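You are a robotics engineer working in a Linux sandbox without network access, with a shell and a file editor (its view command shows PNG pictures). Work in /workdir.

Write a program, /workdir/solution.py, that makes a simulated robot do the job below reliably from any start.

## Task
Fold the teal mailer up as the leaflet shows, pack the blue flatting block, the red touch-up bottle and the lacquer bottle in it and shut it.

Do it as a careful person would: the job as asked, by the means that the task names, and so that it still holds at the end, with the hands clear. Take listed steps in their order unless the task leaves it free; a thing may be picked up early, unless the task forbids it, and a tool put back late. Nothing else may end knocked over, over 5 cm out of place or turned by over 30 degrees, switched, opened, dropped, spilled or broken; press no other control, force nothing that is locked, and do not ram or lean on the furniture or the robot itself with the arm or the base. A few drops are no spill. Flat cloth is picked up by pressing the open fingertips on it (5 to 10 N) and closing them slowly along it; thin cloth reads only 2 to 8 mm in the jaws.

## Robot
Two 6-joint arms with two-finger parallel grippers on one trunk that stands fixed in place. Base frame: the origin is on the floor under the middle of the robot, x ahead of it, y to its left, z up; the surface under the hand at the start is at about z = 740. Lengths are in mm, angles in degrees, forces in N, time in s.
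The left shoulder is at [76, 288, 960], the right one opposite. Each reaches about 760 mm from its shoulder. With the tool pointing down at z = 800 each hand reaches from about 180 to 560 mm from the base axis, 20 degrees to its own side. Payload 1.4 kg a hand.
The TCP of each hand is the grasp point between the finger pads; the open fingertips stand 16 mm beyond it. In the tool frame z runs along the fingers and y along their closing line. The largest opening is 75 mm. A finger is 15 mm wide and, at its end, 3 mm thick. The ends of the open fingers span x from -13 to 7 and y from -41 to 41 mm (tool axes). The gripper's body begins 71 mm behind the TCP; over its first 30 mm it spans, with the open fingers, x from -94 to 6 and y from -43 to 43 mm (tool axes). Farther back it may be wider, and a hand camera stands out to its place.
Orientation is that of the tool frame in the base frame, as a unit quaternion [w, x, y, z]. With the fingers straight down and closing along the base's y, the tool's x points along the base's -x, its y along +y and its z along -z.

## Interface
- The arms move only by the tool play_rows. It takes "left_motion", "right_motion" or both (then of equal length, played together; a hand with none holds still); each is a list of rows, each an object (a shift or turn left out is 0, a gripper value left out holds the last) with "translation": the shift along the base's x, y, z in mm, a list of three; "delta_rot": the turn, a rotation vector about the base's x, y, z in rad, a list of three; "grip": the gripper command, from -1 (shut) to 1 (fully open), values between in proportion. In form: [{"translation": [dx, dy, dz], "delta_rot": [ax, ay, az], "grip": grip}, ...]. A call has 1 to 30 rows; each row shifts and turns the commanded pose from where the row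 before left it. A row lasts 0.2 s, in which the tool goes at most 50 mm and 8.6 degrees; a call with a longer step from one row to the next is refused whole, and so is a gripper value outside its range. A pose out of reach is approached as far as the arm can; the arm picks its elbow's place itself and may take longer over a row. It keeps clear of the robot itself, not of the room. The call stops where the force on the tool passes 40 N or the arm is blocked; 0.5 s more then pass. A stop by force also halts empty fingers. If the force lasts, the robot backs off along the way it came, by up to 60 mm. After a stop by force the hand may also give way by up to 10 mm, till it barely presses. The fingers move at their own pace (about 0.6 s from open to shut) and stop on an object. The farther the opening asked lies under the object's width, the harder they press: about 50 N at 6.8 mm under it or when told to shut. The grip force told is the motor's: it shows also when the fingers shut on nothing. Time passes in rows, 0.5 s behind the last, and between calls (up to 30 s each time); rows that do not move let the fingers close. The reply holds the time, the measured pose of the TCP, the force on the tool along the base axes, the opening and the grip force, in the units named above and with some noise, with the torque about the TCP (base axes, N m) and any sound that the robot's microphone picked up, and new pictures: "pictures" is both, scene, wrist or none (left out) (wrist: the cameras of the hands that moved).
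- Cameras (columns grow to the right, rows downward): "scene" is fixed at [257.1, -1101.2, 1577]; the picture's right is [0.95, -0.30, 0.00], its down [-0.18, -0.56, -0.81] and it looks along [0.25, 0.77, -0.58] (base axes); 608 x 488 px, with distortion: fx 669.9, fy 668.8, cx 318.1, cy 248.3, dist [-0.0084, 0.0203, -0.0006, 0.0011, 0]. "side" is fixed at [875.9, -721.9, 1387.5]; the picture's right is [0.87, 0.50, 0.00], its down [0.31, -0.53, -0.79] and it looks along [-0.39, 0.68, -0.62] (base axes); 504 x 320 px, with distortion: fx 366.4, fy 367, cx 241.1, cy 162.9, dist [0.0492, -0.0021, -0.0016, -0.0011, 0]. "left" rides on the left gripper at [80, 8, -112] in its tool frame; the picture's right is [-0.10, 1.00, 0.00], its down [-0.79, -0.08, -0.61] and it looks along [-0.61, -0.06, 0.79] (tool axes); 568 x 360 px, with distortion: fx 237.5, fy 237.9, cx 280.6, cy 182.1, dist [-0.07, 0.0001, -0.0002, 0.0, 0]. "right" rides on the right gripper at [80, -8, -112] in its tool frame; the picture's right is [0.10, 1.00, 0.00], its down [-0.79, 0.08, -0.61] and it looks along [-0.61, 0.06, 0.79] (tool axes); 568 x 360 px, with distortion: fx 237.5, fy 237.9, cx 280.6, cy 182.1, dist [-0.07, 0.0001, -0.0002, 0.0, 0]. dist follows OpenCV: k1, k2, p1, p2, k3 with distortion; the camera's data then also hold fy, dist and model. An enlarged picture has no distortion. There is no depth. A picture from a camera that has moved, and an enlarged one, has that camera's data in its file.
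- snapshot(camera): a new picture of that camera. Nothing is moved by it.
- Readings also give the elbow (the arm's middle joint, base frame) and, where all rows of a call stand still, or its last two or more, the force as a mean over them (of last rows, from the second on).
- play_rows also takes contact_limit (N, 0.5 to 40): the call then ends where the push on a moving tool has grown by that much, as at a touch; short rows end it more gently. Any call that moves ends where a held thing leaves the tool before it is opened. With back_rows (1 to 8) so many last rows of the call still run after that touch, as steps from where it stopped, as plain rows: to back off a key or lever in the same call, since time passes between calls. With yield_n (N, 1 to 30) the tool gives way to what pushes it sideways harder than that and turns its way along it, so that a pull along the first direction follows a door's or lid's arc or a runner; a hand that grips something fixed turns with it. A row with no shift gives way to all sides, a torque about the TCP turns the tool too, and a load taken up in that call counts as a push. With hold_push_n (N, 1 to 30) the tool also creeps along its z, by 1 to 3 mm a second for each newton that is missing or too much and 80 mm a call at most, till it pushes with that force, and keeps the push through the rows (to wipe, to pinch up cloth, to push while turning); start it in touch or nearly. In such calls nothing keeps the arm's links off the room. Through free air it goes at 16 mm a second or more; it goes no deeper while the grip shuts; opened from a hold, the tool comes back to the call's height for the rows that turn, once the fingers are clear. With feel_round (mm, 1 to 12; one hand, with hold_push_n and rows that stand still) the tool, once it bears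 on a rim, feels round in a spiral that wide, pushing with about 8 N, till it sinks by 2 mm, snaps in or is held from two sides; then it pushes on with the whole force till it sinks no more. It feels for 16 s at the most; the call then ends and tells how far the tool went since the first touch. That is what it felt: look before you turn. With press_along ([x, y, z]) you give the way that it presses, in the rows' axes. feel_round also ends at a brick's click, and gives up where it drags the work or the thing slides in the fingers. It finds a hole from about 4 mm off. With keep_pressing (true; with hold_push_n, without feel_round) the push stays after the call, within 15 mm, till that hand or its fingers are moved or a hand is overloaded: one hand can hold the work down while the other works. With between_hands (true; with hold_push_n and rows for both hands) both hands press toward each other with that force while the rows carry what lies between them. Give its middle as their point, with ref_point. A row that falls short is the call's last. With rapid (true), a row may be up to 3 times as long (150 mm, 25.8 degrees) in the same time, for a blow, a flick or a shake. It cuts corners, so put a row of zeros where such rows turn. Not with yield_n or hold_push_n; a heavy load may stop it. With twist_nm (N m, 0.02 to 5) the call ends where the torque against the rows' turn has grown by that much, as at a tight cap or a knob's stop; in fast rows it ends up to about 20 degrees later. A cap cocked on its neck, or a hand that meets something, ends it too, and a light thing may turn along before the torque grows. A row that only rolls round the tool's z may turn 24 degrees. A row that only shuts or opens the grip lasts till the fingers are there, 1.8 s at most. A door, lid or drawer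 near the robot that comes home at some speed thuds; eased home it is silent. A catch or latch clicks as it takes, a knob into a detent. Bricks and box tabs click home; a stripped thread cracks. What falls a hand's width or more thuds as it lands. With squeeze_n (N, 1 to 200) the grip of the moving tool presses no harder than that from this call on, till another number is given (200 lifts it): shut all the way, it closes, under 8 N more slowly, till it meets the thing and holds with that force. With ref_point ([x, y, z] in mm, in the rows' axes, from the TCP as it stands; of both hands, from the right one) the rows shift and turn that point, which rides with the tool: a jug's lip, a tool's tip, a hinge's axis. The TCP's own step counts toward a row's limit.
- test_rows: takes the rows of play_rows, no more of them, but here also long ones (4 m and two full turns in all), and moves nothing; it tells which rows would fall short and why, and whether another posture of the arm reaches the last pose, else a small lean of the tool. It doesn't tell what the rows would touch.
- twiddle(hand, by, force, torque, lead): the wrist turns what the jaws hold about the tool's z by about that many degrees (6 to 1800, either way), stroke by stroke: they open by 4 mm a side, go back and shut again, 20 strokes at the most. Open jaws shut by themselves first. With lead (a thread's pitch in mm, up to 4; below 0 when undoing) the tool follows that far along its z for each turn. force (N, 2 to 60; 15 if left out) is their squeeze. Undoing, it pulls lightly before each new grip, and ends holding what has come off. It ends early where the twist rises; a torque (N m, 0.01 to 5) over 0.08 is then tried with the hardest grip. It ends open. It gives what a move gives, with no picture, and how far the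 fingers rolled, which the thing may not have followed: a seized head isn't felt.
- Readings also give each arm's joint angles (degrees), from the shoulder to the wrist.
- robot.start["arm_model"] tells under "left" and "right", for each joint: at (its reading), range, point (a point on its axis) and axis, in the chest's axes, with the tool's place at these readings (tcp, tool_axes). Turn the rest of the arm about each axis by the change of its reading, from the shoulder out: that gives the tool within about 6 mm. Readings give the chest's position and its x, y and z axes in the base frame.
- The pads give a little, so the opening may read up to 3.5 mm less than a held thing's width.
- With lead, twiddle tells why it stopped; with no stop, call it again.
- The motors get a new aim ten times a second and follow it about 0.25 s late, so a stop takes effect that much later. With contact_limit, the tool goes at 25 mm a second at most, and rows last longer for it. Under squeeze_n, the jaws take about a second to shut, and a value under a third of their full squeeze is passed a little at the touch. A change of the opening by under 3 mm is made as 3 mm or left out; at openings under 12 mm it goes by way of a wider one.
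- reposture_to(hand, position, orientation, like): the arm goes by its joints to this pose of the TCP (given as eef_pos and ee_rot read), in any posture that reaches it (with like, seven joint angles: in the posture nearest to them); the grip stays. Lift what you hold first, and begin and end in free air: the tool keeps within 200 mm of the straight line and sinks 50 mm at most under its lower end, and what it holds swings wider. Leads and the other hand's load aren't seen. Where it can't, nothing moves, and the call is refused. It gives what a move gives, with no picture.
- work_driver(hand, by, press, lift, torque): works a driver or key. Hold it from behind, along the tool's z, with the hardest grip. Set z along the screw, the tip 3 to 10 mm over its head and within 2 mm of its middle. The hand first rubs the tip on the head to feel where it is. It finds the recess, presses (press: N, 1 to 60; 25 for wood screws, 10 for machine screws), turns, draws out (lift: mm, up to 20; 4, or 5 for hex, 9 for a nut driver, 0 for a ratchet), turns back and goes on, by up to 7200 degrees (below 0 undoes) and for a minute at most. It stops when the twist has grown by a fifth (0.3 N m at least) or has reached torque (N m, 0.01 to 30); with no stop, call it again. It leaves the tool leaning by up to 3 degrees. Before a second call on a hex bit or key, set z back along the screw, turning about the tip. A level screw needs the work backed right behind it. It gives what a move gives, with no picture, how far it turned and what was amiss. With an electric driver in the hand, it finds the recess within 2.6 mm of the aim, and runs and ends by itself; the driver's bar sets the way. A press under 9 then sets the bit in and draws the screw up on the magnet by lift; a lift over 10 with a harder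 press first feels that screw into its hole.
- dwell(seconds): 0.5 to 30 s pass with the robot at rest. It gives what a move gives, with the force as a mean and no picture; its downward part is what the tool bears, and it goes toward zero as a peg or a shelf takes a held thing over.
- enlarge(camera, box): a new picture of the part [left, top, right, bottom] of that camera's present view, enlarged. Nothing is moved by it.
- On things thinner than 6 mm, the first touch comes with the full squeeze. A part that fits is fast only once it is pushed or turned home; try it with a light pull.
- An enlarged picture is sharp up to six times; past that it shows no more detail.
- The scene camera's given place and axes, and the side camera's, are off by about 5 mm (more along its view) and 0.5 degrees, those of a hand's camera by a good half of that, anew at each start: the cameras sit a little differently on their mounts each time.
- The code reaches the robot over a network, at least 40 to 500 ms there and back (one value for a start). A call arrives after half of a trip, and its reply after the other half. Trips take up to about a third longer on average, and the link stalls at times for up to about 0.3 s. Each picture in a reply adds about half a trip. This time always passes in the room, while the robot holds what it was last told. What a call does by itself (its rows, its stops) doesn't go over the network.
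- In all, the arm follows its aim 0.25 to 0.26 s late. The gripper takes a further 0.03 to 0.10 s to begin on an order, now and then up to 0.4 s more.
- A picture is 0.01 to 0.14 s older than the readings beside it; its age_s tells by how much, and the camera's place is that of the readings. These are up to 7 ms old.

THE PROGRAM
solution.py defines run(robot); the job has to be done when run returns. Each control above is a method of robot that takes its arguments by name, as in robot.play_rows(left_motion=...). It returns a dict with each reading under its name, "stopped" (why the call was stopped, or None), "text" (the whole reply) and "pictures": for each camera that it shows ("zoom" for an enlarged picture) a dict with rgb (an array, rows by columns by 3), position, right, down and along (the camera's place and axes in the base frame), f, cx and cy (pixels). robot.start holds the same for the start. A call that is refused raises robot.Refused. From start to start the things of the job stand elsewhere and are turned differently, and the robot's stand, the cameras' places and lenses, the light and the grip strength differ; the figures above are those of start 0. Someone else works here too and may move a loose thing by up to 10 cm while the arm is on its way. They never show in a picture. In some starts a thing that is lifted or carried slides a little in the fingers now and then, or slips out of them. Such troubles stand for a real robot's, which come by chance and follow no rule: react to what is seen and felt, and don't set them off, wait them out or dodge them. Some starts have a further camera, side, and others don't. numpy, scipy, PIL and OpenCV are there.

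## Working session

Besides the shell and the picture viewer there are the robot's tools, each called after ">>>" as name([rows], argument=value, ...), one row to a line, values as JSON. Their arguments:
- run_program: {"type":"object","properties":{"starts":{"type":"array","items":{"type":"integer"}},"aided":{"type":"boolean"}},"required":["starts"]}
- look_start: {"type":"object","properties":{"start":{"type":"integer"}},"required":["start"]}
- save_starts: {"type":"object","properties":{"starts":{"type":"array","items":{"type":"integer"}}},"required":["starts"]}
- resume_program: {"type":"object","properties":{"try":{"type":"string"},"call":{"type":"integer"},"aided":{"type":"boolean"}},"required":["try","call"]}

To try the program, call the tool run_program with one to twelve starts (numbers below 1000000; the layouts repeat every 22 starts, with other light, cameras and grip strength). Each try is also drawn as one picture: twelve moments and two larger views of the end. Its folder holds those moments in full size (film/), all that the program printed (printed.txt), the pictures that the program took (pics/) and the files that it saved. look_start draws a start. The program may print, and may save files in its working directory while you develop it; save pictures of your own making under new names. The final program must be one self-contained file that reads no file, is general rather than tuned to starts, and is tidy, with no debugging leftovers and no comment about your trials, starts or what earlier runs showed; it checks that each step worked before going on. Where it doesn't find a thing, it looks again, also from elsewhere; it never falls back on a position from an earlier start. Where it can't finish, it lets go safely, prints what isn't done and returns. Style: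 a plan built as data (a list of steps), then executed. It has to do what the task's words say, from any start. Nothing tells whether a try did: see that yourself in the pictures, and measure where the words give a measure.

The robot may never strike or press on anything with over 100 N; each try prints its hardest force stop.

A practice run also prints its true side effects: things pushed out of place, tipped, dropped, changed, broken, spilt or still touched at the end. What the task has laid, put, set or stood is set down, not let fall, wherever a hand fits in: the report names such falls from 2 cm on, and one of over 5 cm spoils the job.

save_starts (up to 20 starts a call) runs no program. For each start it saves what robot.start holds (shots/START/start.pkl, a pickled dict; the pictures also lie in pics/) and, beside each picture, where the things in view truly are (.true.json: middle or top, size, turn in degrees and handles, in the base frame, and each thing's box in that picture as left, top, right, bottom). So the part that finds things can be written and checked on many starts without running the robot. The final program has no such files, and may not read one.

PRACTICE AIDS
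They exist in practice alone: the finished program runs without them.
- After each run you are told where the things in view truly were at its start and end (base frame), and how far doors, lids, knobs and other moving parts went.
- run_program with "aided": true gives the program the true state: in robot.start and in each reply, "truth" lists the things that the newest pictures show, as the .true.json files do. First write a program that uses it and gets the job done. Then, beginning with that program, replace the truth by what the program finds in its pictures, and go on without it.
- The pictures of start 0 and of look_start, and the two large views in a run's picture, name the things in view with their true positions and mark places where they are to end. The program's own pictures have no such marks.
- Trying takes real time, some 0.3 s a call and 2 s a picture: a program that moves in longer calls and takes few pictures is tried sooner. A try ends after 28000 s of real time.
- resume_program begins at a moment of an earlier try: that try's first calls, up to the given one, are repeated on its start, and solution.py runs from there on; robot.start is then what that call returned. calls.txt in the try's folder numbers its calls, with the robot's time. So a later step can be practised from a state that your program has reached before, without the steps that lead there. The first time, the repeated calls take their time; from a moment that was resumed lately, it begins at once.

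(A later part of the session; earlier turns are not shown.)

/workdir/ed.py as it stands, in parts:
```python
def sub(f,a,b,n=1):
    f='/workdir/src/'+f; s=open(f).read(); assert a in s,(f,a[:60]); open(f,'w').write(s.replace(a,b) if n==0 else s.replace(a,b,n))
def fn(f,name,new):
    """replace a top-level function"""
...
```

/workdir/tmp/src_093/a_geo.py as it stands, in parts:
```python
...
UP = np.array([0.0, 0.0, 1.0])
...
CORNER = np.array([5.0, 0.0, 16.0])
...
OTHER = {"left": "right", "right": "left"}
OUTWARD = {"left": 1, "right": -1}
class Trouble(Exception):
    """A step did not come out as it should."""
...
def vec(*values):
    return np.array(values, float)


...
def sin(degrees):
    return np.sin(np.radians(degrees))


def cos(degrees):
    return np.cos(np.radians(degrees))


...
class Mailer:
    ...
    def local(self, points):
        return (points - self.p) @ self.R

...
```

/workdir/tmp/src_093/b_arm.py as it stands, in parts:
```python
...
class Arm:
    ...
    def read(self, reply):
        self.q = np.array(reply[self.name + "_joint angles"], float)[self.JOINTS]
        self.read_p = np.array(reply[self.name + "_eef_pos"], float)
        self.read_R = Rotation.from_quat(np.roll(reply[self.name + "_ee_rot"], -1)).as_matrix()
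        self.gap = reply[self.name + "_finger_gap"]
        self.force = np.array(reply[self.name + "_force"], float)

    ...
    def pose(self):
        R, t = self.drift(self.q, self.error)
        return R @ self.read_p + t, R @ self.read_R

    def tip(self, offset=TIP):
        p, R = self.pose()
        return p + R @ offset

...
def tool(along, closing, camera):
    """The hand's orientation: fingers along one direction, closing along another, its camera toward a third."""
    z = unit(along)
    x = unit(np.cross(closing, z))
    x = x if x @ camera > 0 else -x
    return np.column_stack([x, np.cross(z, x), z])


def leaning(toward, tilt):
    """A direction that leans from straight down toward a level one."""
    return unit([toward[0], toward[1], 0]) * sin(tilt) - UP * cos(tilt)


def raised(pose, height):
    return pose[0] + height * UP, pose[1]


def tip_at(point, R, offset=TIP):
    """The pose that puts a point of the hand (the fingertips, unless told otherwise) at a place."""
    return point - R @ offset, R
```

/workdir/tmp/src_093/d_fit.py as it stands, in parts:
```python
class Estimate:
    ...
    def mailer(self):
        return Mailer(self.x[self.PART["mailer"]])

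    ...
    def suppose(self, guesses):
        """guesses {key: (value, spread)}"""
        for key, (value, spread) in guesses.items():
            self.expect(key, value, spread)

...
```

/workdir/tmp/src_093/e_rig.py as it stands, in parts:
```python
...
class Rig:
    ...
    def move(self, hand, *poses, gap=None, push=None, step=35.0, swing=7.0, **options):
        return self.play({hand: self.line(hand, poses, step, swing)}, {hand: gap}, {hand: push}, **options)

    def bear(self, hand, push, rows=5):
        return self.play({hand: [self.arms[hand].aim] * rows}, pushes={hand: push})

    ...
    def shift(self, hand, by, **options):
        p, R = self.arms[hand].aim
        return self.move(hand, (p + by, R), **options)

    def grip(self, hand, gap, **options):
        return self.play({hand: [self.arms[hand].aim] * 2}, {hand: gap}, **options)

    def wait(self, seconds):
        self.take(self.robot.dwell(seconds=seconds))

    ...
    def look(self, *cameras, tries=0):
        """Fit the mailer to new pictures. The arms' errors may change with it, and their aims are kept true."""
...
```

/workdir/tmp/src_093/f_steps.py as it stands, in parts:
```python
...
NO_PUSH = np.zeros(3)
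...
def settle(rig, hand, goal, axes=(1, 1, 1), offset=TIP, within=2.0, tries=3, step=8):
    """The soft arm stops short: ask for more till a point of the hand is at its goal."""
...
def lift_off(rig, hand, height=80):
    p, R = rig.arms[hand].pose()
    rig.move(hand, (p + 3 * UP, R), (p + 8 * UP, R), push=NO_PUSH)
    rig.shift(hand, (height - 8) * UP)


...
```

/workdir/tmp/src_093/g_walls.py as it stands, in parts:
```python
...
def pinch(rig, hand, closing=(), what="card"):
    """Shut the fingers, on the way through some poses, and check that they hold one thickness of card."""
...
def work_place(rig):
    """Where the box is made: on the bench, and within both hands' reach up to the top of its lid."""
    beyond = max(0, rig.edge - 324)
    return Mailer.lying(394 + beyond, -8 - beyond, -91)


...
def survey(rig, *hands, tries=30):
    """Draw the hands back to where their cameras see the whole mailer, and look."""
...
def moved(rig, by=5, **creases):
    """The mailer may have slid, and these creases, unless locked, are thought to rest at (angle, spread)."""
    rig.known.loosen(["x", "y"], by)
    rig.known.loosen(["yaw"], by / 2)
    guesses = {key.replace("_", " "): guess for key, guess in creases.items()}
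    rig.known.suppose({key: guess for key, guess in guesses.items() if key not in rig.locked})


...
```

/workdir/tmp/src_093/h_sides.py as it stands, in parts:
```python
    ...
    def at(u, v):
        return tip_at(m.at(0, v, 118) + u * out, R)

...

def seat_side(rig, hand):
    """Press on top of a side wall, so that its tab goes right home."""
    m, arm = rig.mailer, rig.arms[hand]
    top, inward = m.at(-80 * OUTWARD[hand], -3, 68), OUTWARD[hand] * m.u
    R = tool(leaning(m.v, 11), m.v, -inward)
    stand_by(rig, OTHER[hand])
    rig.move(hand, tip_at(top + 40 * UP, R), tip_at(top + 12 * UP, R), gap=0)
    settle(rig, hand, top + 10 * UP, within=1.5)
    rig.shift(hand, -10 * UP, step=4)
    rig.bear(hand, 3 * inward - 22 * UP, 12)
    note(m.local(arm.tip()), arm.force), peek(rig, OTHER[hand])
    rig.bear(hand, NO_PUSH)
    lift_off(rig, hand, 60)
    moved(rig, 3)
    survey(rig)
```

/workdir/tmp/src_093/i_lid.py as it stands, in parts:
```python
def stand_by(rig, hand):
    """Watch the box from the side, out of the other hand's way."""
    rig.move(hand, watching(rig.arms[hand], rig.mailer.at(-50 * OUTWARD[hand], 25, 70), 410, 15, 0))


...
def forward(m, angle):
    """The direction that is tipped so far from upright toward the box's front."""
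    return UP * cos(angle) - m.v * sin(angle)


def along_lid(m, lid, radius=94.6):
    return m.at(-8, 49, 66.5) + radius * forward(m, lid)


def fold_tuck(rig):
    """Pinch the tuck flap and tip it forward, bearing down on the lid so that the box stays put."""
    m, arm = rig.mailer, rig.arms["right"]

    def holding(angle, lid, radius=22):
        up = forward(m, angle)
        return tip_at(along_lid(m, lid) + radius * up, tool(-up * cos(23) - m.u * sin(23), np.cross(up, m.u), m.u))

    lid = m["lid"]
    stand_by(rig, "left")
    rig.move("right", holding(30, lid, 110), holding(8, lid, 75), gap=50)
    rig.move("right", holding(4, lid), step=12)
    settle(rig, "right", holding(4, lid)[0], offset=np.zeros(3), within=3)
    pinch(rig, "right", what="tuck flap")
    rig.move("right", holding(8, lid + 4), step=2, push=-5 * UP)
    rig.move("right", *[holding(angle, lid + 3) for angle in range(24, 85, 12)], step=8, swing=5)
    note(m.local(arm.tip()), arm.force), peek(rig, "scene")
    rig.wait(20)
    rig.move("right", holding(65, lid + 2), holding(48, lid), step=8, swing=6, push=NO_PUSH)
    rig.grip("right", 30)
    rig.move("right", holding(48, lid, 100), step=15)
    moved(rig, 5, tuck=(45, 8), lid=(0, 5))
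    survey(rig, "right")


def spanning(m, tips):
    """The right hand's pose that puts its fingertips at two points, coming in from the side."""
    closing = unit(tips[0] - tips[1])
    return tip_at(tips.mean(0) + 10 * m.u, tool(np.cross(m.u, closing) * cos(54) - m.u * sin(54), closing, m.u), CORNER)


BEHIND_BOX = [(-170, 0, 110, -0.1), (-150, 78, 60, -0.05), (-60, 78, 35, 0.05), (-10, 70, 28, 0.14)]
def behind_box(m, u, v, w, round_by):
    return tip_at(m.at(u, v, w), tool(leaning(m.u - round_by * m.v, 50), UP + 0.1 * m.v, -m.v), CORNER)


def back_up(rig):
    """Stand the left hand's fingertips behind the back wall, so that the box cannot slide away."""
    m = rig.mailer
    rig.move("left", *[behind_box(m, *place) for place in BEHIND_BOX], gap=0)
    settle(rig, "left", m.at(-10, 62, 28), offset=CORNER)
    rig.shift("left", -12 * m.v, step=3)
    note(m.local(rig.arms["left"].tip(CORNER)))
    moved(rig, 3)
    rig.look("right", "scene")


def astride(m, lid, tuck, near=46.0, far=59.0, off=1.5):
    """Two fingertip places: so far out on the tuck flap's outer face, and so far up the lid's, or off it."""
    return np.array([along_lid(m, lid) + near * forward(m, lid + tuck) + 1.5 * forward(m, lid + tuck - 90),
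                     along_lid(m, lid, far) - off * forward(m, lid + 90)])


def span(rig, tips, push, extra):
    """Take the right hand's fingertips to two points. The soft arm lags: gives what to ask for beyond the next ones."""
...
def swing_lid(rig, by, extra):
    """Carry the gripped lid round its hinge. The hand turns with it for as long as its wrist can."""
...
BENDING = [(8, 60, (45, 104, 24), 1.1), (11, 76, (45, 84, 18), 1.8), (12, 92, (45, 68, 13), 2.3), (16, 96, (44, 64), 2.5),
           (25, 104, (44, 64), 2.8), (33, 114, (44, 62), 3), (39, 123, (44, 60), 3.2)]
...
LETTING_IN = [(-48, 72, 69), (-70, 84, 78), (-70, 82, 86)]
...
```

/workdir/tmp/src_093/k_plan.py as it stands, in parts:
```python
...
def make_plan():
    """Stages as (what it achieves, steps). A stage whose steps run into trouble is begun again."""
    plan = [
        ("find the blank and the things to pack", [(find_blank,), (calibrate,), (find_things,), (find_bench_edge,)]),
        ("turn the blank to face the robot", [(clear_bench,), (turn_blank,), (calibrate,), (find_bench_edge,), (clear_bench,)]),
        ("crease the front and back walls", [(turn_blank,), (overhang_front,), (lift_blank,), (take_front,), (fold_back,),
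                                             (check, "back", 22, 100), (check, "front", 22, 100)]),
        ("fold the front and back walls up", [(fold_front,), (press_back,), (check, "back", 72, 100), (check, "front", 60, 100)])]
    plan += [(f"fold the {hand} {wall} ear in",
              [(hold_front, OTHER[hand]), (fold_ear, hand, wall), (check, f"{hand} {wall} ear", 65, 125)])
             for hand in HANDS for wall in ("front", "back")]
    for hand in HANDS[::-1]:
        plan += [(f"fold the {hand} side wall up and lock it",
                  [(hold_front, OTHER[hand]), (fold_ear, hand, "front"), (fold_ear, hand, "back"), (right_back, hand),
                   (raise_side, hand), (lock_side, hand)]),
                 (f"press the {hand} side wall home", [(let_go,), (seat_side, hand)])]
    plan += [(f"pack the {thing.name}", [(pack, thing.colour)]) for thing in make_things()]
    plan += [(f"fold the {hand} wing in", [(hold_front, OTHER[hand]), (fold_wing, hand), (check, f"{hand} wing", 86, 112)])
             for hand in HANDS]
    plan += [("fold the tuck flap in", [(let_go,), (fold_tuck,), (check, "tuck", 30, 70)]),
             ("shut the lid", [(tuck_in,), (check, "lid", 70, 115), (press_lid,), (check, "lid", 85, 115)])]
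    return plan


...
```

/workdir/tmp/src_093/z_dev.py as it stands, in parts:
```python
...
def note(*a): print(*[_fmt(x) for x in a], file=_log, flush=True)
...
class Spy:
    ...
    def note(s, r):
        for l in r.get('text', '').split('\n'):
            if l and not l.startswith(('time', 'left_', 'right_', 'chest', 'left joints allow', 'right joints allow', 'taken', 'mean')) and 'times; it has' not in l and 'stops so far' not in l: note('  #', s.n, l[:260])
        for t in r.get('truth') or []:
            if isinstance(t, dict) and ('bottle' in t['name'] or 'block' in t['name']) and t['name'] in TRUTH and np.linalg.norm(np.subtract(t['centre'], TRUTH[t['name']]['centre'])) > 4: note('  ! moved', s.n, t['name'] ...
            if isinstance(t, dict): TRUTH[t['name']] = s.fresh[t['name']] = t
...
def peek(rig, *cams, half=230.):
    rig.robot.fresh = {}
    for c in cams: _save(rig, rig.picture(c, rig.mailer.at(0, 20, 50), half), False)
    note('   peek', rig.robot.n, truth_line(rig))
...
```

View /workdir/m.jpg

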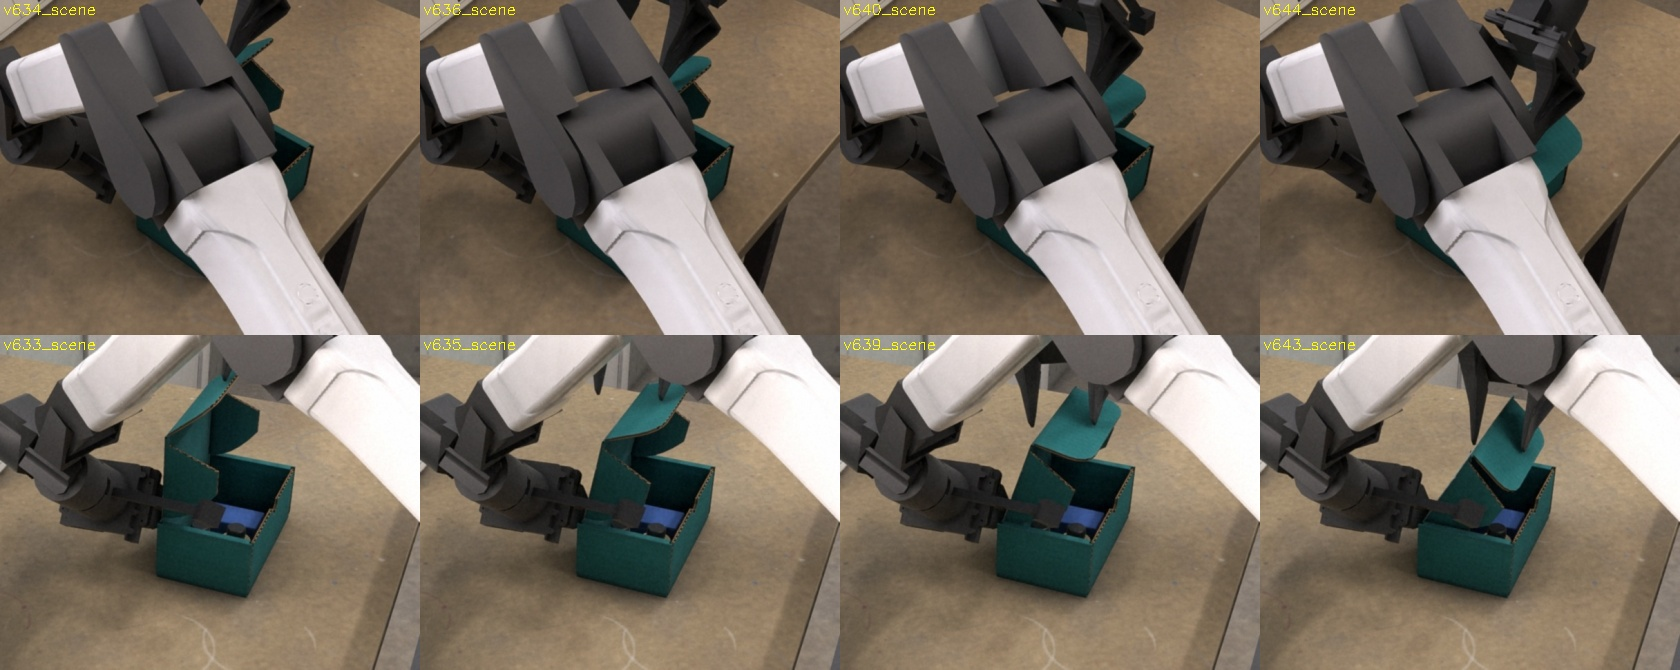

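```bash
cd /workdir && cat > tmp/e1.py <<'EOF'
exec(open('/workdir/ed.py').read())
fn('i_lid.py','fold_tuck','''def fold_tuck(rig):
    """Pinch the tuck flap and tip it forward while the lid leans back, bearing down so that the box stays put."""
    m, arm = rig.mailer, rig.arms["right"]
    lid, flap = m["lid"], m["lid"] + m["tuck"]
    if lid > 70:
        return

    def holding(angle, lid, radius=22):
        up = forward(m, angle)
        return tip_at(along_lid(m, lid) + radius * up, tool(-up * cos(23) - m.u * sin(23), np.cross(up, m.u), m.u))

    stand_by(rig, "left")
    rig.move("right", holding(max(30, flap), lid, 110), holding(flap + 6, lid, 75), gap=50)
    rig.move("right", holding(flap + 2, lid), step=12)
    settle(rig, "right", holding(flap + 2, lid)[0], offset=np.zeros(3), within=3)
    pinch(rig, "right", what="tuck flap")
    rig.move("right", holding(flap + 6, lid + 3), step=2, push=-5 * UP)
    rig.move("right", *[holding(*angles) for angles in np.linspace((flap + 6, lid + 3), (84, LEAN_BACK), 7)], step=6, swing=5)
    note(m.local(arm.tip()), arm.force), peek(rig, "scene")
    rig.wait(20)
    rig.move("right", holding(73, -6), holding(62, 0), step=6, swing=6, push=NO_PUSH)
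    rig.grip("right", 30)
    rig.move("right", holding(62, 0, 100), step=15)
    moved(rig, 5, tuck=(60, 8), lid=(0, 5))
    survey(rig, "right")
''')
sub('i_lid.py','def fold_tuck(rig):','LEAN_BACK = -14\n\n\ndef fold_tuck(rig):')
sub('k_plan.py','(check, "tuck", 30, 70)','(check, "tuck", 40, 85)')
EOF
python tmp/e1.py && ./mk.sh None 093 17 | grep 45
```

```text
runs/093_start45/log.txt:== step 17 fold the tuck flap in call 602
```

>>> resume_program(try="093_start45", call=602, aided=true)

```text
start 45: the program ran to its end; ended at 1176 s after 83 calls; force stops 0; side effects: none; picture: runs/094_start45/film.png
truly, at the start (base frame, mm): teal mailer middle [477.0, 5.0, 741.0], turned -141.0 degrees; blue flatting block middle [521.0, -408.0, 750.0], turned 161.0 degrees; teal mailer inside top [480.0, 2.0, 743.0], turned -141.0 degrees; red touch-up bottle middle [383.0, 147.0, 760.0], turned 161.0 degrees; lacquer bottle middle [496.0, 266.0, 760.0], turned -123.0 degrees; teal mailer right inner wall middle [331.0, -115.0, 741.0], turned to -0.0 degrees (shut 90.0, open 0.0); teal mailer right wall top middle [358.0, -93.0, 741.0], turned to -0.0 degrees (shut 90.0, open 0.0); teal mailer right back ear middle [448.0, -123.0, 741.0], turned to 0.0 degrees (shut 90.0, open 0.0); teal mailer right outer wall middle [386.0, -70.0, 741.0], turned to -0.0 degrees (shut 90.0, open 0.0); teal mailer right front ear middle [346.0, 1.0, 741.0], turned to -0.0 degrees (shut 90.0, open 0.0); teal mailer front wall middle [426.0, 68.0, 741.0], turned to 0.0 degrees (shut 90.0, open 0.0); teal mailer right lid wing middle [503.0, -182.0, 741.0], turned to 0.0 degrees (shut 90.0, open 0.0); teal mailer left front ear middle [507.0, 133.0, 741.0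], turned to -0.0 degrees (shut 90.0, open 0.0); teal mailer back wall middle [529.0, -58.0, 741.0], turned to -0.0 degrees (shut 90.0, open 0.0); teal mailer lid middle [580.0, -120.0, 741.0], turned to -0.0 degrees (shut 90.0, open 0.0); teal mailer left outer wall middle [569.0, 80.0, 741.0], turned to -0.0 degrees (shut 90.0, open 0.0)
truly, at the end (base frame, mm): teal mailer middle [405.0, -2.0, 741.0], turned -92.0 degrees; blue flatting block middle [398.0, -33.0, 753.0], turned 178.0 degrees; teal mailer inside top [409.0, -3.0, 743.0], turned -92.0 degrees; lacquer bottle middle [389.0, 28.0, 763.0], turned -124.0 degrees; teal mailer right wall top middle [402.0, -85.0, 806.0], turned to 92.8 degrees (shut 90.0, open 0.0); teal mailer right front ear middle [374.0, -84.0, 773.0], turned to 89.4 degrees (shut 90.0, open 0.0); teal mailer right outer wall middle [402.0, -88.0, 774.0], turned to 89.6 degrees (shut 90.0, open 0.0); teal mailer left wall top middle [407.0, 80.0, 807.0], turned to 90.4 degrees (shut 90.0, open 0.0); teal mailer right inner wall middle [402.0, -81.0, 775.0], turned to 86.6 degrees (shut 90.0, open 0.0); teal mailer right lid wing middle [404.0, -76.0, 781.0], turned to 91.4 degrees (shut 90.0, open 0.0); teal mailer left front ear middle [379.0, 81.0, 773.0], turned to 89.4 degrees (shut 90.0, open 0.0); teal mailer right back ear middle [429.0, -86.0, 772.0], turned to 89.5 degrees (shut 90.0, open 0.0); teal mailer left outer wall middle [407.0, 84.0, 774.0], turned to 89.6 degrees (shut 90.0, open 0.0); teal mailer left inner wall middle [407.0, 76.0, 775.0], turned to 89.0 degrees (shut 90.0, open 0.0); teal mailer left lid wing middle [409.0, 72.0, 781.0], turned to 89.1 degrees (shut 90.0, open 0.0); teal mailer left back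 ear middle [434.0, 79.0, 772.0], turned to 89.4 degrees (shut 90.0, open 0.0)
truly, parts that move: teal mailer right inner wall turns from 90 (shut) to 0 (open) degrees: -0 at the start, -0 to 111.5 on the way, 86.6 at the end; teal mailer right wall top turns from 90 (shut) to 0 (open) degrees: -0 at the start, -1.3 to 97.7 on the way, 92.8 at the end; teal mailer right back ear turns from 90 (shut) to 0 (open) degrees: 0 at the start, -20 to 167.9 on the way, 89.5 at the end; teal mailer right outer wall turns from 90 (shut) to 0 (open) degrees: -0 at the start, -3.3 to 90.5 on the way, 89.6 at the end; teal mailer right front ear turns from 90 (shut) to 0 (open) degrees: -0 at the start, -5.6 to 154.8 on the way, 89.4 at the end; teal mailer front wall turns from 90 (shut) to 0 (open) degrees: 0 at the start, -16.5 to 137.7 on the way, 89.2 at the end; teal mailer right lid wing turns from 90 (shut) to 0 (open) degrees: 0 at the start, 0 to 158.5 on the way, 91.4 at the end; teal mailer left front ear turns from 90 (shut) to 0 (open) degrees: -0 at the start, -5.6 to 152.1 on the way, 89.4 at the end
```

```bash
cd /workdir && awk '/== step 17/,0' runs/094_start45/log.txt | ./sq 200 | head -60
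```

```text
== step 17 fold the tuck flap in call 602
-- let_go [] 602
look 609 [0.73 0.73 0.57] [407.3 -0.5 -93.3] LW=89 RW=88 | true [407.0, 2.0, 741.0] y-93.0 t0 LW=89 RW=92
-- fold_tuck [] 609
pinch 2.1
! moved 616 blue fl [400.0 -28.0 753.0] [403.0 -30.0 763.0] 11
! moved 616 red tou [425.0 37.0 763.0] [428.0 36.0 769.0] 11
! moved 616 lacquer [392.0 32.0 763.0] [395.0 30.0 775.0] 11
[ -7.6 47.9 160.7] [-0.5 -1.2 5.4]
peek 617 [407.0, 0.0, 751.0] y-91.0 t11 LW=89 lid=7 RW=92 tuck=88
! moved 619 blue fl [403.0 -30.0 762.0] [400.0 -29.0 753.0] 0
! moved 619 red tou [428.0 36.0 768.0] [424.0 37.0 763.0] 0
! moved 619 lacquer [396.0 30.0 774.0] [391.0 30.0 763.0] 0
look 624 [0.77 0.62] [406.4 -2.1 -91.5] lid=2 tuck=53 LW=89 RW=88 | true [406.0, 0.0, 741.0] y-92.0 t0 LW=89 lid=3 RW=92 tuck=52
== step 18 shut the lid call 624
-- tuck_in [] 624
[-10.4 50. 28.8]
look 631 [0.75 0.30] [407. -2.3 -92.3] lid=3 tuck=53 LW=89 RW=89 | true [406.0, 0.0, 741.0] y-91.0 t0 LW=89 lid=3
lag [-0.4 0.4 -5.9] [-1. 1.8 0. ] 61.9 62.3
peek 635 [406.0, 0.0, 741.0] y-91.0 t0 LW=89 lid=3 RW=92 tuck=52
lag [-0.8 -1.6 -1.7] [-1. 1.8 0. ] 65.1 63.9
peek 637 [406.0, 0.0, 741.0] y-91.0 t0 LW=89 lid=8 RW=92 tuck=60
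lag [-0.3 1. -2.2] [-1.4 0.8 -1. ] 65.1 65.5
peek 639 [406.0, 0.0, 741.0] y-91.0 t0 LW=89 lid=10 RW=92 tuck=74
lag [ 0.3 4.4 -0.1] [-1.6 1.5 -2.3] 65.1 63.8
peek 641 [406.0, 0.0, 741.0] y-91.0 t0 LW=89 lid=12 RW=92 tuck=89
lag [ 0.7 -1.5 -4.1] [-1.4 4.1 -2.4] 53.2 53.1
peek 643 [406.0, 0.0, 741.0] y-91.0 t0 LW=89 lid=12 RW=92 tuck=95
lag [1.4 0.3 1. ] [-1. 3.2 -4.8] 49.3 49.4
peek 645 [406.0, 0.0, 741.0] y-92.0 t0 LW=89 lid=22 RW=92 tuck=108
lag [0.6 3.5 2.4] [-0.1 3.4 -4.2] 45.1 45.3
peek 647 [405.0, 0.0, 741.0] y-92.0 t0 LW=89 lid=34 RW=92 tuck=114
lag [0.5 3.7 3.7] [ 0.2 5.5 -2.8] 40.9 41.0
peek 649 [405.0, 0.0, 741.0] y-92.0 t0 LW=89 lid=41 RW=92 tuck=124
look 651 [0.63 0.31] [404.2 -2.5 -93. ] lid=41 tuck=127 LW=89 RW=89 | true [405.0, 0.0, 741.0] y-92.0 t0 LW=89 lid=41 RW=92 tuck=124
lag [-0.8 -1.2 -1.7] [-0.1 7. -1.6] [ 34.9 19.3 135.4 -28.9 58.3 -55.7]
peek 653 [405.0, 0.0, 741.0] y-92.0 t0 LW=89 lid=46 RW=92 tuck=124
lag [-1. -1.1 -0.4] [-0.7 6.3 -1.9] [ 36.8 21.2 140.7 -40.3 62.3 -58.4]
peek 655 [406.0, 0.0, 741.0] y-92.0 t0 LW=89 lid=54 RW=92 tuck=124
look 657 [0.62 0.22] [404.8 -2.3 -93.1] lid=55 tuck=128 LW=89 RW=89 | true [406.0, 0.0, 741.0] y-92.0 t0 LW=89 lid=54 RW=92 tuck=124
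lag [ 0. -3.5 1.3] [-0.7 6.3 -1.9] 44.8 45.7
peek 659 [406.0, 0.0, 741.0] y-92.0 t0 LW=89 lid=68 RW=92 tuck=106
lag [-4.1 -1.7 4.9] [-0.7 4.2 -1.1] 61.9 61.7
peek 661 [405.0, -2.0, 741.0] y-92.0 t0 LW=89 lid=81 RW=92 tuck=98
lag [-0.2 -3. 1. ] [-3.2 3.2 1.9] 61.9 61.1
peek 663 [405.0, -2.0, 741.0] y-92.0 t0 LW=89 lid=86 RW=92 tuck=93
look 670 [0.66 0.66 0.51] [404.3 -4.7 -92.4] lid=90 tuck=84 LW=90 RW=90 | true [405.0, -2.0, 741.0] y-92.0 t0 LW=89 lid=86 RW=91
-- press_lid [] 670
[ 0.3 -31.5 64.8] [ 0.5 2.2 11.6]
peek 677 [405.0, -2.0, 741.0] y-92.0 t0 LW=89 lid=92 RW=91 tuck=88
look 684 [0.65 0.69 0.46] [404.6 -5.2 -92.5] lid=96 tuck=90 LW=90 RW=90 | true [405.0, -2.0, 741.0] y-92.0 t0 LW=89 lid=92 RW=91
== end 19 call 685
```

```bash
cd /workdir && cat > tmp/e2.py <<'EOF'
exec(open('/workdir/ed.py').read())
sub('i_lid.py','LEAN_BACK = -14\n\n\n','')
fn('i_lid.py','fold_tuck','''def fold_tuck(rig):
    """Pinch the tuck flap and tip it forward while the lid leans back. The left hand keeps the box from tipping."""
    m, arm = rig.mailer, rig.arms["right"]
    lid, flap = m["lid"], m["lid"] + m["tuck"]
    if flap > 80:
        return

    def holding(angle, lid, radius=22):
        up = forward(m, angle)
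        return tip_at(along_lid(m, lid) + radius * up, tool(-up * cos(23) - m.u * sin(23), np.cross(up, m.u), m.u))

    press_edge(rig, "left", m.at(-60, -50, 66.5), tool(leaning(m.u, 50), UP, -m.v), -8 * UP)
    note(m.local(rig.arms["left"].tip()))
    rig.move("right", holding(max(30, flap), lid, 110), holding(flap + 6, lid, 75), gap=50)
    rig.move("right", holding(flap + 2, lid), step=12)
    settle(rig, "right", holding(flap + 2, lid)[0], offset=np.zeros(3), within=3)
    pinch(rig, "right", what="tuck flap")
    bending = np.linspace((flap + 6, lid + 2), (84, -16), 7)
    rig.move("right", holding(*bending[0]), step=2, push=-3 * UP)
    rig.move("right", *[holding(*angles) for angles in bending], step=6, swing=5)
    note(m.local(arm.tip()), arm.force), peek(rig, "scene")
    rig.wait(20)
    rig.move("right", holding(73, -8), holding(62, -1), step=6, swing=6, push=NO_PUSH)
    rig.grip("right", 30)
    rig.move("right", holding(62, 0, 100), step=15)
    lift_off(rig, "left", 20)
    rig.shift("left", 50 * UP - 80 * m.u)
    moved(rig, 5, tuck=(60, 8), lid=(0, 5))
    survey(rig)
''')
fn('i_lid.py','back_up','''def back_up(rig):
    """Stand the left hand's fingertips behind the back wall, so that the box cannot slide away. A strayed one is drawn in."""
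    m = rig.mailer
    strayed = max(0, (m.p - work_place(rig).p) @ m.v - 20) * m.v
    rig.move("left", *[behind_box(m, *place) for place in BEHIND_BOX], gap=0)
    settle(rig, "left", m.at(-10, 62, 28), offset=CORNER)
    rig.shift("left", -12 * m.v - strayed, step=3)
    note(m.local(rig.arms["left"].tip(CORNER)))
    rig.known.suppose({"x": (m["x"] - strayed[0], 4), "y": (m["y"] - strayed[1], 4), "yaw": (m["yaw"], 2)})
    rig.look("right", "scene")
''')
fn('i_lid.py','tuck_in','''def bend_tuck(rig):
    """One finger bends the tuck flap down, then both squeeze it right in, astride its crease. Gives the arm's lag."""
    m, arm = rig.mailer, rig.arms["right"]
    lid, tuck = max(0, m["lid"]), m["tuck"]
    first = astride(m, lid, tuck, 44, 122, 28)
    p, R = spanning(m, first)
    way_in = [(p + 60 * UP + 90 * m.u - 50 * m.v, R), (p + 45 * UP + 20 * m.u, R), (p + 22 * UP, R)]
    if not rig.move("right", *way_in, gap=62):
        raise Trouble("the right hand cannot get over the tuck flap")
    settle(rig, "right", p + 16 * UP, offset=np.zeros(3))
    extra = (arm.aim[0] - arm.pose()[0]) * vec(1, 1, 0)
    span(rig, first, 0, extra)
    for least, bent, places, push in BENDING:
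        if bent > tuck:
            way_in.append(arm.pose())
            tips = astride(m, max(least, min(lid + 6, 46)), bent, *places)
            extra = span(rig, tips, push, extra)
            if (spanning(m, tips)[0] - arm.pose()[0]) @ m.v > 12:
                rig.move("right", *way_in[::-1], gap=70, push=NO_PUSH, step=8, sliding=True)
                raise Trouble("the lid gave way before its flap")
    return extra


def lower_lid(rig, extra):
    """Bring the lid down with its flap squeezed in, and let the flap go inside the front wall."""
    for guess in (35, 53):
        moved(rig, 5, lid=(guess, 10), tuck=(128, 5))
        rig.look("right", "scene", tries=30)
        if rig.mailer["lid"] < 50:
            extra = swing_lid(rig, min(32, 55 - rig.mailer["lid"]), extra)
    m, arm = rig.mailer, rig.arms["right"]
    for v, w, lid in LETTING_IN:
        extra = span(rig, np.array([m.at(-8, v, w), astride(m, lid, 0)[1]]), 4.5, extra)
    rig.wait(12)
    rig.move("right", raised(arm.pose(), 10), raised(arm.pose(), 70), step=15, push=NO_PUSH)


def tuck_in(rig):
    if rig.mailer["lid"] > 70:
        return
    back_up(rig)
    try:
        lower_lid(rig, bend_tuck(rig))
        moved(rig, 8, lid=(80, 8), tuck=(95, 6), left_wing=(90, 2), right_wing=(90, 2))
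    except Trouble:
        moved(rig, 8, lid=(20, 15), tuck=(70, 15))
        raise
    finally:
        rig.move("left", *[behind_box(rig.mailer, *place) for place in BEHIND_BOX[::-1]], step=15)
    survey(rig)
''')
fn('h_sides.py','seat_side','''def press_edge(rig, hand, top, R, push):
    """Set the shut fingertips exactly on top of a wall, and push."""
    rig.move(hand, tip_at(top + 40 * UP, R), tip_at(top + 12 * UP, R), gap=0)
    settle(rig, hand, top + 10 * UP, within=1.5)
    rig.shift(hand, -10 * UP, step=4)
    rig.bear(hand, push, 12)


def seat_side(rig, hand):
    """Press on top of a side wall, so that its tab goes right home."""
    m, arm, inward = rig.mailer, rig.arms[hand], OUTWARD[hand] * rig.mailer.u
    stand_by(rig, OTHER[hand])
    press_edge(rig, hand, m.at(-80 * OUTWARD[hand], -3, 68), tool(leaning(m.v, 11), m.v, -inward), 3 * inward - 22 * UP)
    note(m.local(arm.tip()), arm.force), peek(rig, OTHER[hand])
    rig.bear(hand, NO_PUSH)
    lift_off(rig, hand, 60)
    moved(rig, 3)
    survey(rig)
''')
sub('k_plan.py','''    plan += [("fold the tuck flap in", [(let_go,), (fold_tuck,), (check, "tuck", 40, 85)]),
             ("shut the lid", [(tuck_in,), (check, "lid", 70, 115), (press_lid,), (check, "lid", 85, 115)])]''',
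'''    plan += [("tuck the flap in", [(let_go,), (fold_tuck,), (check, "tuck", 40, 125), (tuck_in,), (check, "lid", 70, 115)]),
             ("press the lid shut", [(press_lid,), (check, "lid", 85, 115)])]''')
EOF
python tmp/e2.py && ./mk.sh None 093 17 | grep 45; cat src/d_fit.py | sed -n 1,220p
```

```text
runs/093_start45/log.txt:== step 17 fold the tuck flap in call 602
class Estimate:
    """What is known about the arms' errors, the fixed cameras and the mailer, refined with every picture."""
    PART = {"left": slice(0, 18), "right": slice(18, 36), "scene": slice(36, 42), "side": slice(42, 48),
            "left play": slice(48, 54), "right play": slice(54, 60), "mailer": slice(60, 60 + len(Mailer.KEYS))}
    EDGE_NOISE = 2.0

    def __init__(self, arms):
        self.arms = arms
        self.x = np.zeros(self.PART["mailer"].stop)
        fixed = vec(6, 6, 6, 0.5, 0.5, 0.5)
        self.cov = np.diag(np.r_[Arm.ERROR_SPREAD, Arm.ERROR_SPREAD, fixed, fixed, np.zeros(len(self.x) - 48)] ** 2)
        self.doubt = self.cov[:48, :48].copy()
        self.random = np.random.default_rng(0)

    @property
    def mailer(self):
        return Mailer(self.x[self.PART["mailer"]])

    def index(self, key):
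        return self.PART["mailer"].start + Mailer.KEYS.index(key)

    def spread(self, key):
        return np.sqrt(self.cov[self.index(key), self.index(key)])

    def forget(self, indices, spread):
        self.cov[indices, :] = self.cov[:, indices] = 0
        self.cov[indices, indices] = np.square(spread)

    def expect(self, key, value=None, spread=0.0):
        """Take a new guess for one of the mailer's values."""
        if value is not None:
            self.x[self.index(key)] = value
        self.forget([self.index(key)], spread)

    def suppose(self, guesses):
        """guesses {key: (value, spread)}"""
        for key, (value, spread) in guesses.items():
            self.expect(key, value, spread)

    def loosen(self, keys, spread):
        for key in keys:
            self.cov[self.index(key), self.index(key)] += spread ** 2

    def trust_cameras(self):
        """Hold the arms' and cameras' errors fixed, so that a poor fit cannot spoil them."""
        self.doubt = self.cov[:48, :48].copy()
        self.forget(np.arange(48), 0)

    def doubt_cameras(self):
        self.cov[:48, :48] = self.doubt

    def place(self, view, x=None):
        x = self.x if x is None else x
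        error = x[self.PART[view.name]]
        if view.arm:
            R, t = view.arm.drift(view.q, error, x[self.PART[view.name + " play"]])
            view.p = R @ (view.given_p + view.tool_R @ error[12:15]) + t
            view.R = R @ rot(view.tool_R @ np.radians(error[15:])) @ view.given_R
        else:
            view.p, view.R = view.given_p + error[:3], rot(np.radians(error[3:])) @ view.given_R
        return view

    def camera_motion(self, view):
        """How the camera shifts and turns with each value."""
        motion = np.zeros((6, len(self.x)))
        self.place(view)
        p, R = view.p, view.R
        for part in [view.name] + [view.name + " play"] * bool(view.arm):
            for i in range(self.PART[part].start, self.PART[part].stop):
                if self.cov[i, i] > 0:
                    self.place(view, self.x + 0.1 * np.eye(len(self.x))[i])
                    motion[:, i] = np.r_[view.p - p, rotvec(view.R @ R.T)] / 0.1
        self.place(view)
        return motion

    def slopes(self, view, motion, mailer, frames, P, normal, panel):
        """How each edge point moves along its normal in the picture with each value."""
        pixel = view.project(P)
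        G = np.stack([((view.project(P + 0.1 * axis) - pixel) * normal).sum(1) / 0.1 for axis in np.eye(3)], 1)
        J = -np.hstack([G, np.cross(P - view.p, G)]) @ motion
        columns = [G, np.radians(np.cross(P - mailer.p, G))]
        for k, name in enumerate(CREASES):
            (R, p), (_, point, axis, _) = frames[name], PANELS[name]
            columns.append((np.radians((np.cross(R @ axis, P - p - R @ point) * G).sum(1)) * HANGS_ON[panel, k])[:, None])
        J[:, self.PART["mailer"]] = np.hstack(columns)
        return J

    def root(self):
        values, vectors = np.linalg.eigh(self.cov)
        return vectors[:, values > 1e-9] * np.sqrt(values[values > 1e-9])

    def search(self, views, motions, root, tries):
        """A rough fit by the areas of teal, for when the guess may be far off."""
        places = [(view.p, view.R) for view in views]

        def score(z):
            change = root @ z
            frames, total = Mailer((self.x + change)[self.PART["mailer"]]).frames(), 0.0
            for view, motion, (p, R) in zip(views, motions, places):
                twist = motion @ change
                view.p, view.R = p + twist[:3], rot(twist[3:]) @ R
                total += view.overlap(frames)
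            return total - 0.5 * z @ z

        best = np.zeros(root.shape[1])
        for width in (1.2, 0.8, 0.5, 0.35, 0.25, 0.15, 0.1):
            guesses = np.vstack([best, best + width * self.random.standard_normal((tries, len(best)))])
            top = guesses[np.argsort([-score(z) for z in guesses])[:5]]
            best = max([top[0], top.mean(0)], key=score)
        return best

    def fit(self, views, tries=0, start=None):
        """Bring the estimate into line with these pictures. Gives the share of expected edges found in each."""
        for hand in HANDS:
            self.x[self.PART[hand + " play"]] = 0
            self.forget(np.arange(len(self.x))[self.PART[hand + " play"]], Arm.PLAY_SPREAD)
        motions = [self.camera_motion(view) for view in views]
        root, x0 = self.root(), self.x.copy()
        if start is not None:
            z, doubt = np.linalg.lstsq(root, start - x0, rcond=None)[0], 0.25
        elif tries:
            z, doubt = self.search(views, motions, root, tries), 1.0
        else:
            z, doubt = np.zeros(root.shape[1]), 2.5
        for width in doubt * vec(1, 0.7, 0.45, 0.3, 0.2, 0.1, 0.05, 0):
            self.x = x0 + root @ z
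            mailer = self.mailer
            frames, rows, misses, reaches, shares = mailer.frames(), [], [], [], []
            for view, motion in zip(views, motions):
                edges = expected_edges(frames, self.place(view))
                J = self.slopes(view, motion, mailer, frames, edges["P"], edges["normal"], edges["panel"]) @ root
                reach = np.clip(width * np.linalg.norm(J, axis=1), 0, 32) + 3
                miss, found = find_edges(view, edges, reach)
                rows.append(J[found]), misses.append(miss[found]), reaches.append(reach[found])
                shares.append(found.sum() / (len(found) + 1))
            J, miss, reach = np.vstack(rows), np.concatenate(misses), np.concatenate(reaches)
            step = np.zeros(len(z))
            for soft in (1, 0.5, 0.35, 0.35):
                weight = 1 / (1 + ((miss - J @ step) / (soft * reach)) ** 2) ** 2 / (self.EDGE_NOISE * reach / 3) ** 2
                information = np.eye(len(z)) + J.T @ (J * weight[:, None])
                step = np.linalg.solve(information, J.T @ (weight * miss) - z)
            z = z + step
        self.x, self.cov = x0 + root @ z, root @ np.linalg.solve(information, root.T)
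        self.share_errors()
        for view in views:
            self.place(view)
        return shares

    def agreement(self, views, changes):
        """How well the pictures would show the mailer with some of its values changed."""
        state = self.mailer.state
        for key, value in changes.items():
            state[Mailer.KEYS.index(key)] = value
        frames, total = Mailer(state).frames(), 0.0
        if Mailer(state)["lid"] > 97:
            return -np.inf
        for view in views:
            edges = expected_edges(frames, view)
            miss, found = find_edges(view, edges, 4)
            unhidden = np.abs(view.sample(view.label, edges["pixel"][None])[0]) if len(miss) else 0
            total += np.where(found, 1.5 - (miss / 3) ** 2, -0.4 - 1.2 * unhidden).sum() + 0.3 * view.overlap(frames)
        return total

    def fit_any(self, views, tries):
        """Fit, and also try other guesses: the mailer may have been moved, and a crease in doubt may be at any angle."""
        doubtful = [crease for crease in CREASES if self.spread(crease) >= 6]
        guess = self.x.copy(), self.cov.copy()
        shares = self.fit(views, tries)

        def try_also(changes, tries=0, start=None):
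            nonlocal guess, shares
            score, x, cov = self.agreement(views, {}), self.x, self.cov
            self.x, self.cov = guess[0].copy(), guess[1].copy()
            self.suppose(changes)
            new_guess = self.x.copy(), self.cov.copy()
            new_shares = self.fit(views, tries, start)
            if self.agreement(views, {}) > score + 10:
                guess, shares = new_guess, new_shares
            else:
                self.x, self.cov = x, cov
                self.share_errors()
                for view in views:
                    self.place(view)

        if np.mean(shares) < 0.42:
            try_also({"x": (None, 50), "y": (None, 50), "yaw": (None, 25)}, 150)
        for crease in doubtful:
            angle = max(range(-4, 116, 4), key=lambda angle: self.agreement(views, {crease: angle}))
            if abs(angle - self.mailer[crease]) > 5:
                start = self.x.copy()
                start[self.index(crease)] = angle
                try_also({crease: (angle, 5)}, start=start)
        return shares

    def fit_fingertips(self, view):
        """The fingertips in a hand's own picture tell how its camera sits on the mount."""
        points = view.arm.read_p + np.array([[5.7, s * (view.gap / 2 + 2), 16] for s in (-1, 1)]) @ view.tool_R.T
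        mount = np.arange(12, 18) + self.PART[view.name].start

        def pixels(error):
            view.p = view.given_p + view.tool_R @ error[:3]
            view.R = rot(view.tool_R @ np.radians(error[3:])) @ view.given_R
            return view.project(points)

        expected = pixels(self.x[mount])
        seen = [find_fingertip(view, pixel) for pixel in expected]
        if all(pixel is not None for pixel in seen):
            J = np.zeros((4, len(self.x)))
            J[:, mount] = np.column_stack([(pixels(self.x[mount] + 0.1 * e) - expected).ravel() / 0.1 for e in np.eye(6)])
            miss, noise = (seen - expected).ravel(), J @ self.cov @ J.T + 1.5 ** 2 * np.eye(4)
            if miss @ np.linalg.solve(noise, miss) < 20:
                gain = self.cov @ J.T @ np.linalg.inv(noise)
                self.x, self.cov = self.x + gain @ miss, self.cov - gain @ J @ self.cov
        self.share_errors()

    def share_errors(self):
        for hand in HANDS:
            self.arms[hand].error = self.x[self.PART[hand]].copy()
```

>>> resume_program(try="093_start45", call=602, aided=true)

```text
start 45: the program ran to its end; ended at 1189 s after 89 calls; force stops 0; side effects: none; picture: runs/095_start45/film.png
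truly, at the start (base frame, mm): teal mailer middle [477.0, 5.0, 741.0], turned -141.0 degrees; blue flatting block middle [521.0, -408.0, 750.0], turned 161.0 degrees; teal mailer inside top [480.0, 2.0, 743.0], turned -141.0 degrees; red touch-up bottle middle [383.0, 147.0, 760.0], turned 161.0 degrees; lacquer bottle middle [496.0, 266.0, 760.0], turned -123.0 degrees; teal mailer right inner wall middle [331.0, -115.0, 741.0], turned to -0.0 degrees (shut 90.0, open 0.0); teal mailer right wall top middle [358.0, -93.0, 741.0], turned to -0.0 degrees (shut 90.0, open 0.0); teal mailer right back ear middle [448.0, -123.0, 741.0], turned to 0.0 degrees (shut 90.0, open 0.0); teal mailer right outer wall middle [386.0, -70.0, 741.0], turned to -0.0 degrees (shut 90.0, open 0.0); teal mailer right front ear middle [346.0, 1.0, 741.0], turned to -0.0 degrees (shut 90.0, open 0.0); teal mailer front wall middle [426.0, 68.0, 741.0], turned to 0.0 degrees (shut 90.0, open 0.0); teal mailer right lid wing middle [503.0, -182.0, 741.0], turned to 0.0 degrees (shut 90.0, open 0.0); teal mailer left front ear middle [507.0, 133.0, 741.0], turned to -0.0 degrees (shut 90.0, open 0.0); teal mailer back wall middle [529.0, -58.0, 741.0], turned to -0.0 degrees (shut 90.0, open 0.0); teal mailer lid middle [580.0, -120.0, 741.0], turned to -0.0 degrees (shut 90.0, open 0.0); teal mailer left outer wall middle [569.0, 80.0, 741.0], turned to -0.0 degrees (shut 90.0, open 0.0)
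truly, at the end (base frame, mm): teal mailer middle [401.0, -3.0, 741.0], turned -94.0 degrees; blue flatting block middle [393.0, -33.0, 753.0], turned 175.0 degrees; red touch-up bottle middle [421.0, 34.0, 763.0], turned -175.0 degrees; lacquer bottle middle [387.0, 29.0, 763.0], turned -126.0 degrees; teal mailer right wall top middle [395.0, -85.0, 806.0], turned to 92.8 degrees (shut 90.0, open 0.0); teal mailer right outer wall middle [395.0, -89.0, 774.0], turned to 89.6 degrees (shut 90.0, open 0.0); teal mailer left wall top middle [406.0, 80.0, 807.0], turned to 90.4 degrees (shut 90.0, open 0.0); teal mailer right inner wall middle [395.0, -81.0, 775.0], turned to 86.6 degrees (shut 90.0, open 0.0); teal mailer right lid wing middle [398.0, -77.0, 781.0], turned to 91.4 degrees (shut 90.0, open 0.0); teal mailer left outer wall middle [407.0, 83.0, 774.0], turned to 89.6 degrees (shut 90.0, open 0.0); teal mailer left inner wall middle [406.0, 76.0, 775.0], turned to 89.0 degrees (shut 90.0, open 0.0); teal mailer left lid wing middle [408.0, 72.0, 781.0], turned to 89.1 degrees (shut 90.0, open 0.0); teal mailer lid middle [401.0, -3.0, 804.0], turned to 91.5 degrees (shut 90.0, open 0.0); teal mailer front wall middle [351.0, 1.0, 774.0], turned to 89.2 degrees (shut 90.0, open 0.0); teal mailer tuck flap middle [354.0, 0.0, 773.0], turned to 88.1 degrees (shut 90.0, open 0.0); teal mailer back wall middle [449.0, -6.0, 774.0], turned to 91.2 degrees (shut 90.0, open 0.0)
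truly, parts that move: teal mailer right inner wall turns from 90 (shut) to 0 (open) degrees: -0 at the start, -0 to 86.6 on the way, 86.6 at the end; teal mailer right wall top turns from 90 (shut) to 0 (open) degrees: -0 at the start, -0 to 93.1 on the way, 92.8 at the end; teal mailer right back ear turns from 90 (shut) to 0 (open) degrees: 0 at the start, 0 to 0 on the way, 0 at the end; teal mailer right outer wall turns from 90 (shut) to 0 (open) degrees: -0 at the start, -0 to 89.6 on the way, 89.6 at the end; teal mailer right front ear turns from 90 (shut) to 0 (open) degrees: -0 at the start, -0 to -0 on the way, -0 at the end; teal mailer front wall turns from 90 (shut) to 0 (open) degrees: 0 at the start, 0 to 90.3 on the way, 89.2 at the end; teal mailer right lid wing turns from 90 (shut) to 0 (open) degrees: 0 at the start, 0 to 91.6 on the way, 91.4 at the end; teal mailer left front ear turns from 90 (shut) to 0 (open) degrees: -0 at the start, -0 to -0 on the way, -0 at the end
```

```bash
cd /workdir && awk '/== step 17/,0' runs/095_start45/log.txt | ./sq 200 | head -60
```

```text
== step 17 tuck the flap in call 602
-- let_go [] 602
look 609 [0.73 0.72 0.55] [407.8 -0.3 -93.5] LW=89 RW=88 | true [408.0, 2.0, 741.0] y-93.0 t0 LW=89 RW=92
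-- fold_tuck [] 609
[-61.7 -48.5 64.7]
pinch 2.1
[ -7.3 50.6 161.8] [-2.4 0. 2.9]
peek 620 [410.0, 2.0, 741.0] y-92.0 t0 LW=89 lid=-7 RW=92 tuck=94
look 631 [0.83 0.76 0.58] [408.6 -1.4 -92.9] tuck=57 LW=89 RW=88 | true [409.0, 1.0, 741.0] y-93.0 t0 LW=89 RW=92 tuck=55
-- tuck_in [] 631
[-11.8 52.1 27.9]
look 637 [0.80 0.32] [410.4 -1.4 -94.1] tuck=57 LW=89 RW=88 | true [409.0, 1.0, 741.0] y-93.0 t0 LW=89 RW=92
lag [-1. -0.3 -4.4] [-1.3 2.2 0. ] 65.1 64.2
peek 641 [409.0, 1.0, 741.0] y-93.0 t0 LW=89 RW=92 tuck=55
lag [-0.1 -2.1 -1.7] [-1.3 2.2 0. ] 65.1 63.9
peek 643 [409.0, 1.0, 741.0] y-93.0 t0 LW=89 lid=5 RW=92 tuck=63
lag [-0.6 3.4 -0.1] [-1.4 0.9 -1. ] 65.1 65.5
peek 645 [409.0, 1.0, 741.0] y-93.0 t0 LW=89 lid=8 RW=92 tuck=81
lag [0.7 4.7 0.3] [-1.8 2.9 -1. ] 65.1 63.8
peek 647 [409.0, 1.0, 741.0] y-93.0 t0 LW=89 lid=9 RW=92 tuck=94
lag [-0.2 -4.8 -5.1] [-1.4 5.7 -0.8] 52.8 53.1
peek 649 [409.0, 1.0, 741.0] y-93.0 t0 LW=89 lid=9 RW=92 tuck=99
lag [-1. -1.3 0.7] [-1.5 2.8 -3.9] 50.8 49.4
peek 651 [407.0, 1.0, 741.0] y-93.0 t0 LW=89 lid=19 RW=92 tuck=111
lag [0.7 1.2 1. ] [-2.1 2.1 -3.5] 44.1 45.3
peek 653 [406.0, 1.0, 741.0] y-93.0 t0 LW=89 lid=29 RW=92 tuck=121
lag [0.6 3.5 2.6] [-1.7 2.8 -2.9] 40.6 41.0
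peek 655 [405.0, 1.0, 741.0] y-93.0 t0 LW=89 lid=37 RW=92 tuck=128
look 657 [0.44 0.29] [405. -1.3 -93.4] lid=38 tuck=128 LW=89 RW=88 | true [405.0, 1.0, 741.0] y-93.0 t0 LW=89 lid=37 RW=92 tuck=128
lag [ 0.3 -0.2 -0.5] [-1.1 4.8 -1.6] [ 37. 19.4 136.8 -32.5 63.5 -54.2]
peek 659 [406.0, 1.0, 741.0] y-93.0 t0 LW=89 lid=45 RW=92 tuck=128
lag [ 0.5 -0.3 0.2] [-0.8 4.6 -1.5] [ 39.4 22.7 142.7 -46.7 68.2 -58.2]
peek 661 [406.0, 1.0, 741.0] y-93.0 t0 LW=89 lid=54 RW=92 tuck=128
look 663 [0.63 0.17] [403.6 -0.6 -94.4] lid=54 tuck=128 LW=89 RW=88 | true [406.0, 1.0, 741.0] y-93.0 t0 LW=89 lid=54 RW=92 tuck=128
lag [-0.1 -5.5 1.2] [-0.9 4.6 -1.5] 44.4 45.7
peek 665 [405.0, 1.0, 741.0] y-94.0 t0 LW=89 lid=67 RW=92 tuck=111
! moved 666 blue fl [398.0 -29.0 753.0] [394.0 -33.0 753.0] 0
lag [-4.7 -0.4 3.9] [-0.9 1.3 -0.8] 61.9 61.7
peek 667 [401.0, -2.0, 741.0] y-94.0 t0 LW=89 lid=81 RW=92 tuck=98
lag [-0.4 -0.4 0.8] [-3.7 1.1 1.5] 61.9 61.1
peek 669 [401.0, -2.0, 741.0] y-94.0 t0 LW=89 lid=86 RW=92 tuck=93
look 676 [0.69 0.63 0.52] [400.5 -4.7 -94.4] lid=90 tuck=84 LW=90 RW=90 | true [401.0, -2.0, 741.0] y-94.0 t0 LW=89 lid=86 RW=92 tuck=93
== step 18 press the lid shut call 676
-- press_lid [] 676
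[ 1.1 -32.7 64.5] [-0.3 0. 8.9]
peek 683 [401.0, -3.0, 741.0] y-94.0 t0 LW=89 lid=92 RW=91 tuck=88
look 690 [0.68 0.67 0.51] [400.5 -5.4 -94.5] lid=96 tuck=90 LW=90 RW=90 | true [401.0, -3.0, 741.0] y-94.0 t0 LW=89 lid=92 RW=91 tuck=88
== end 19 call 691
```

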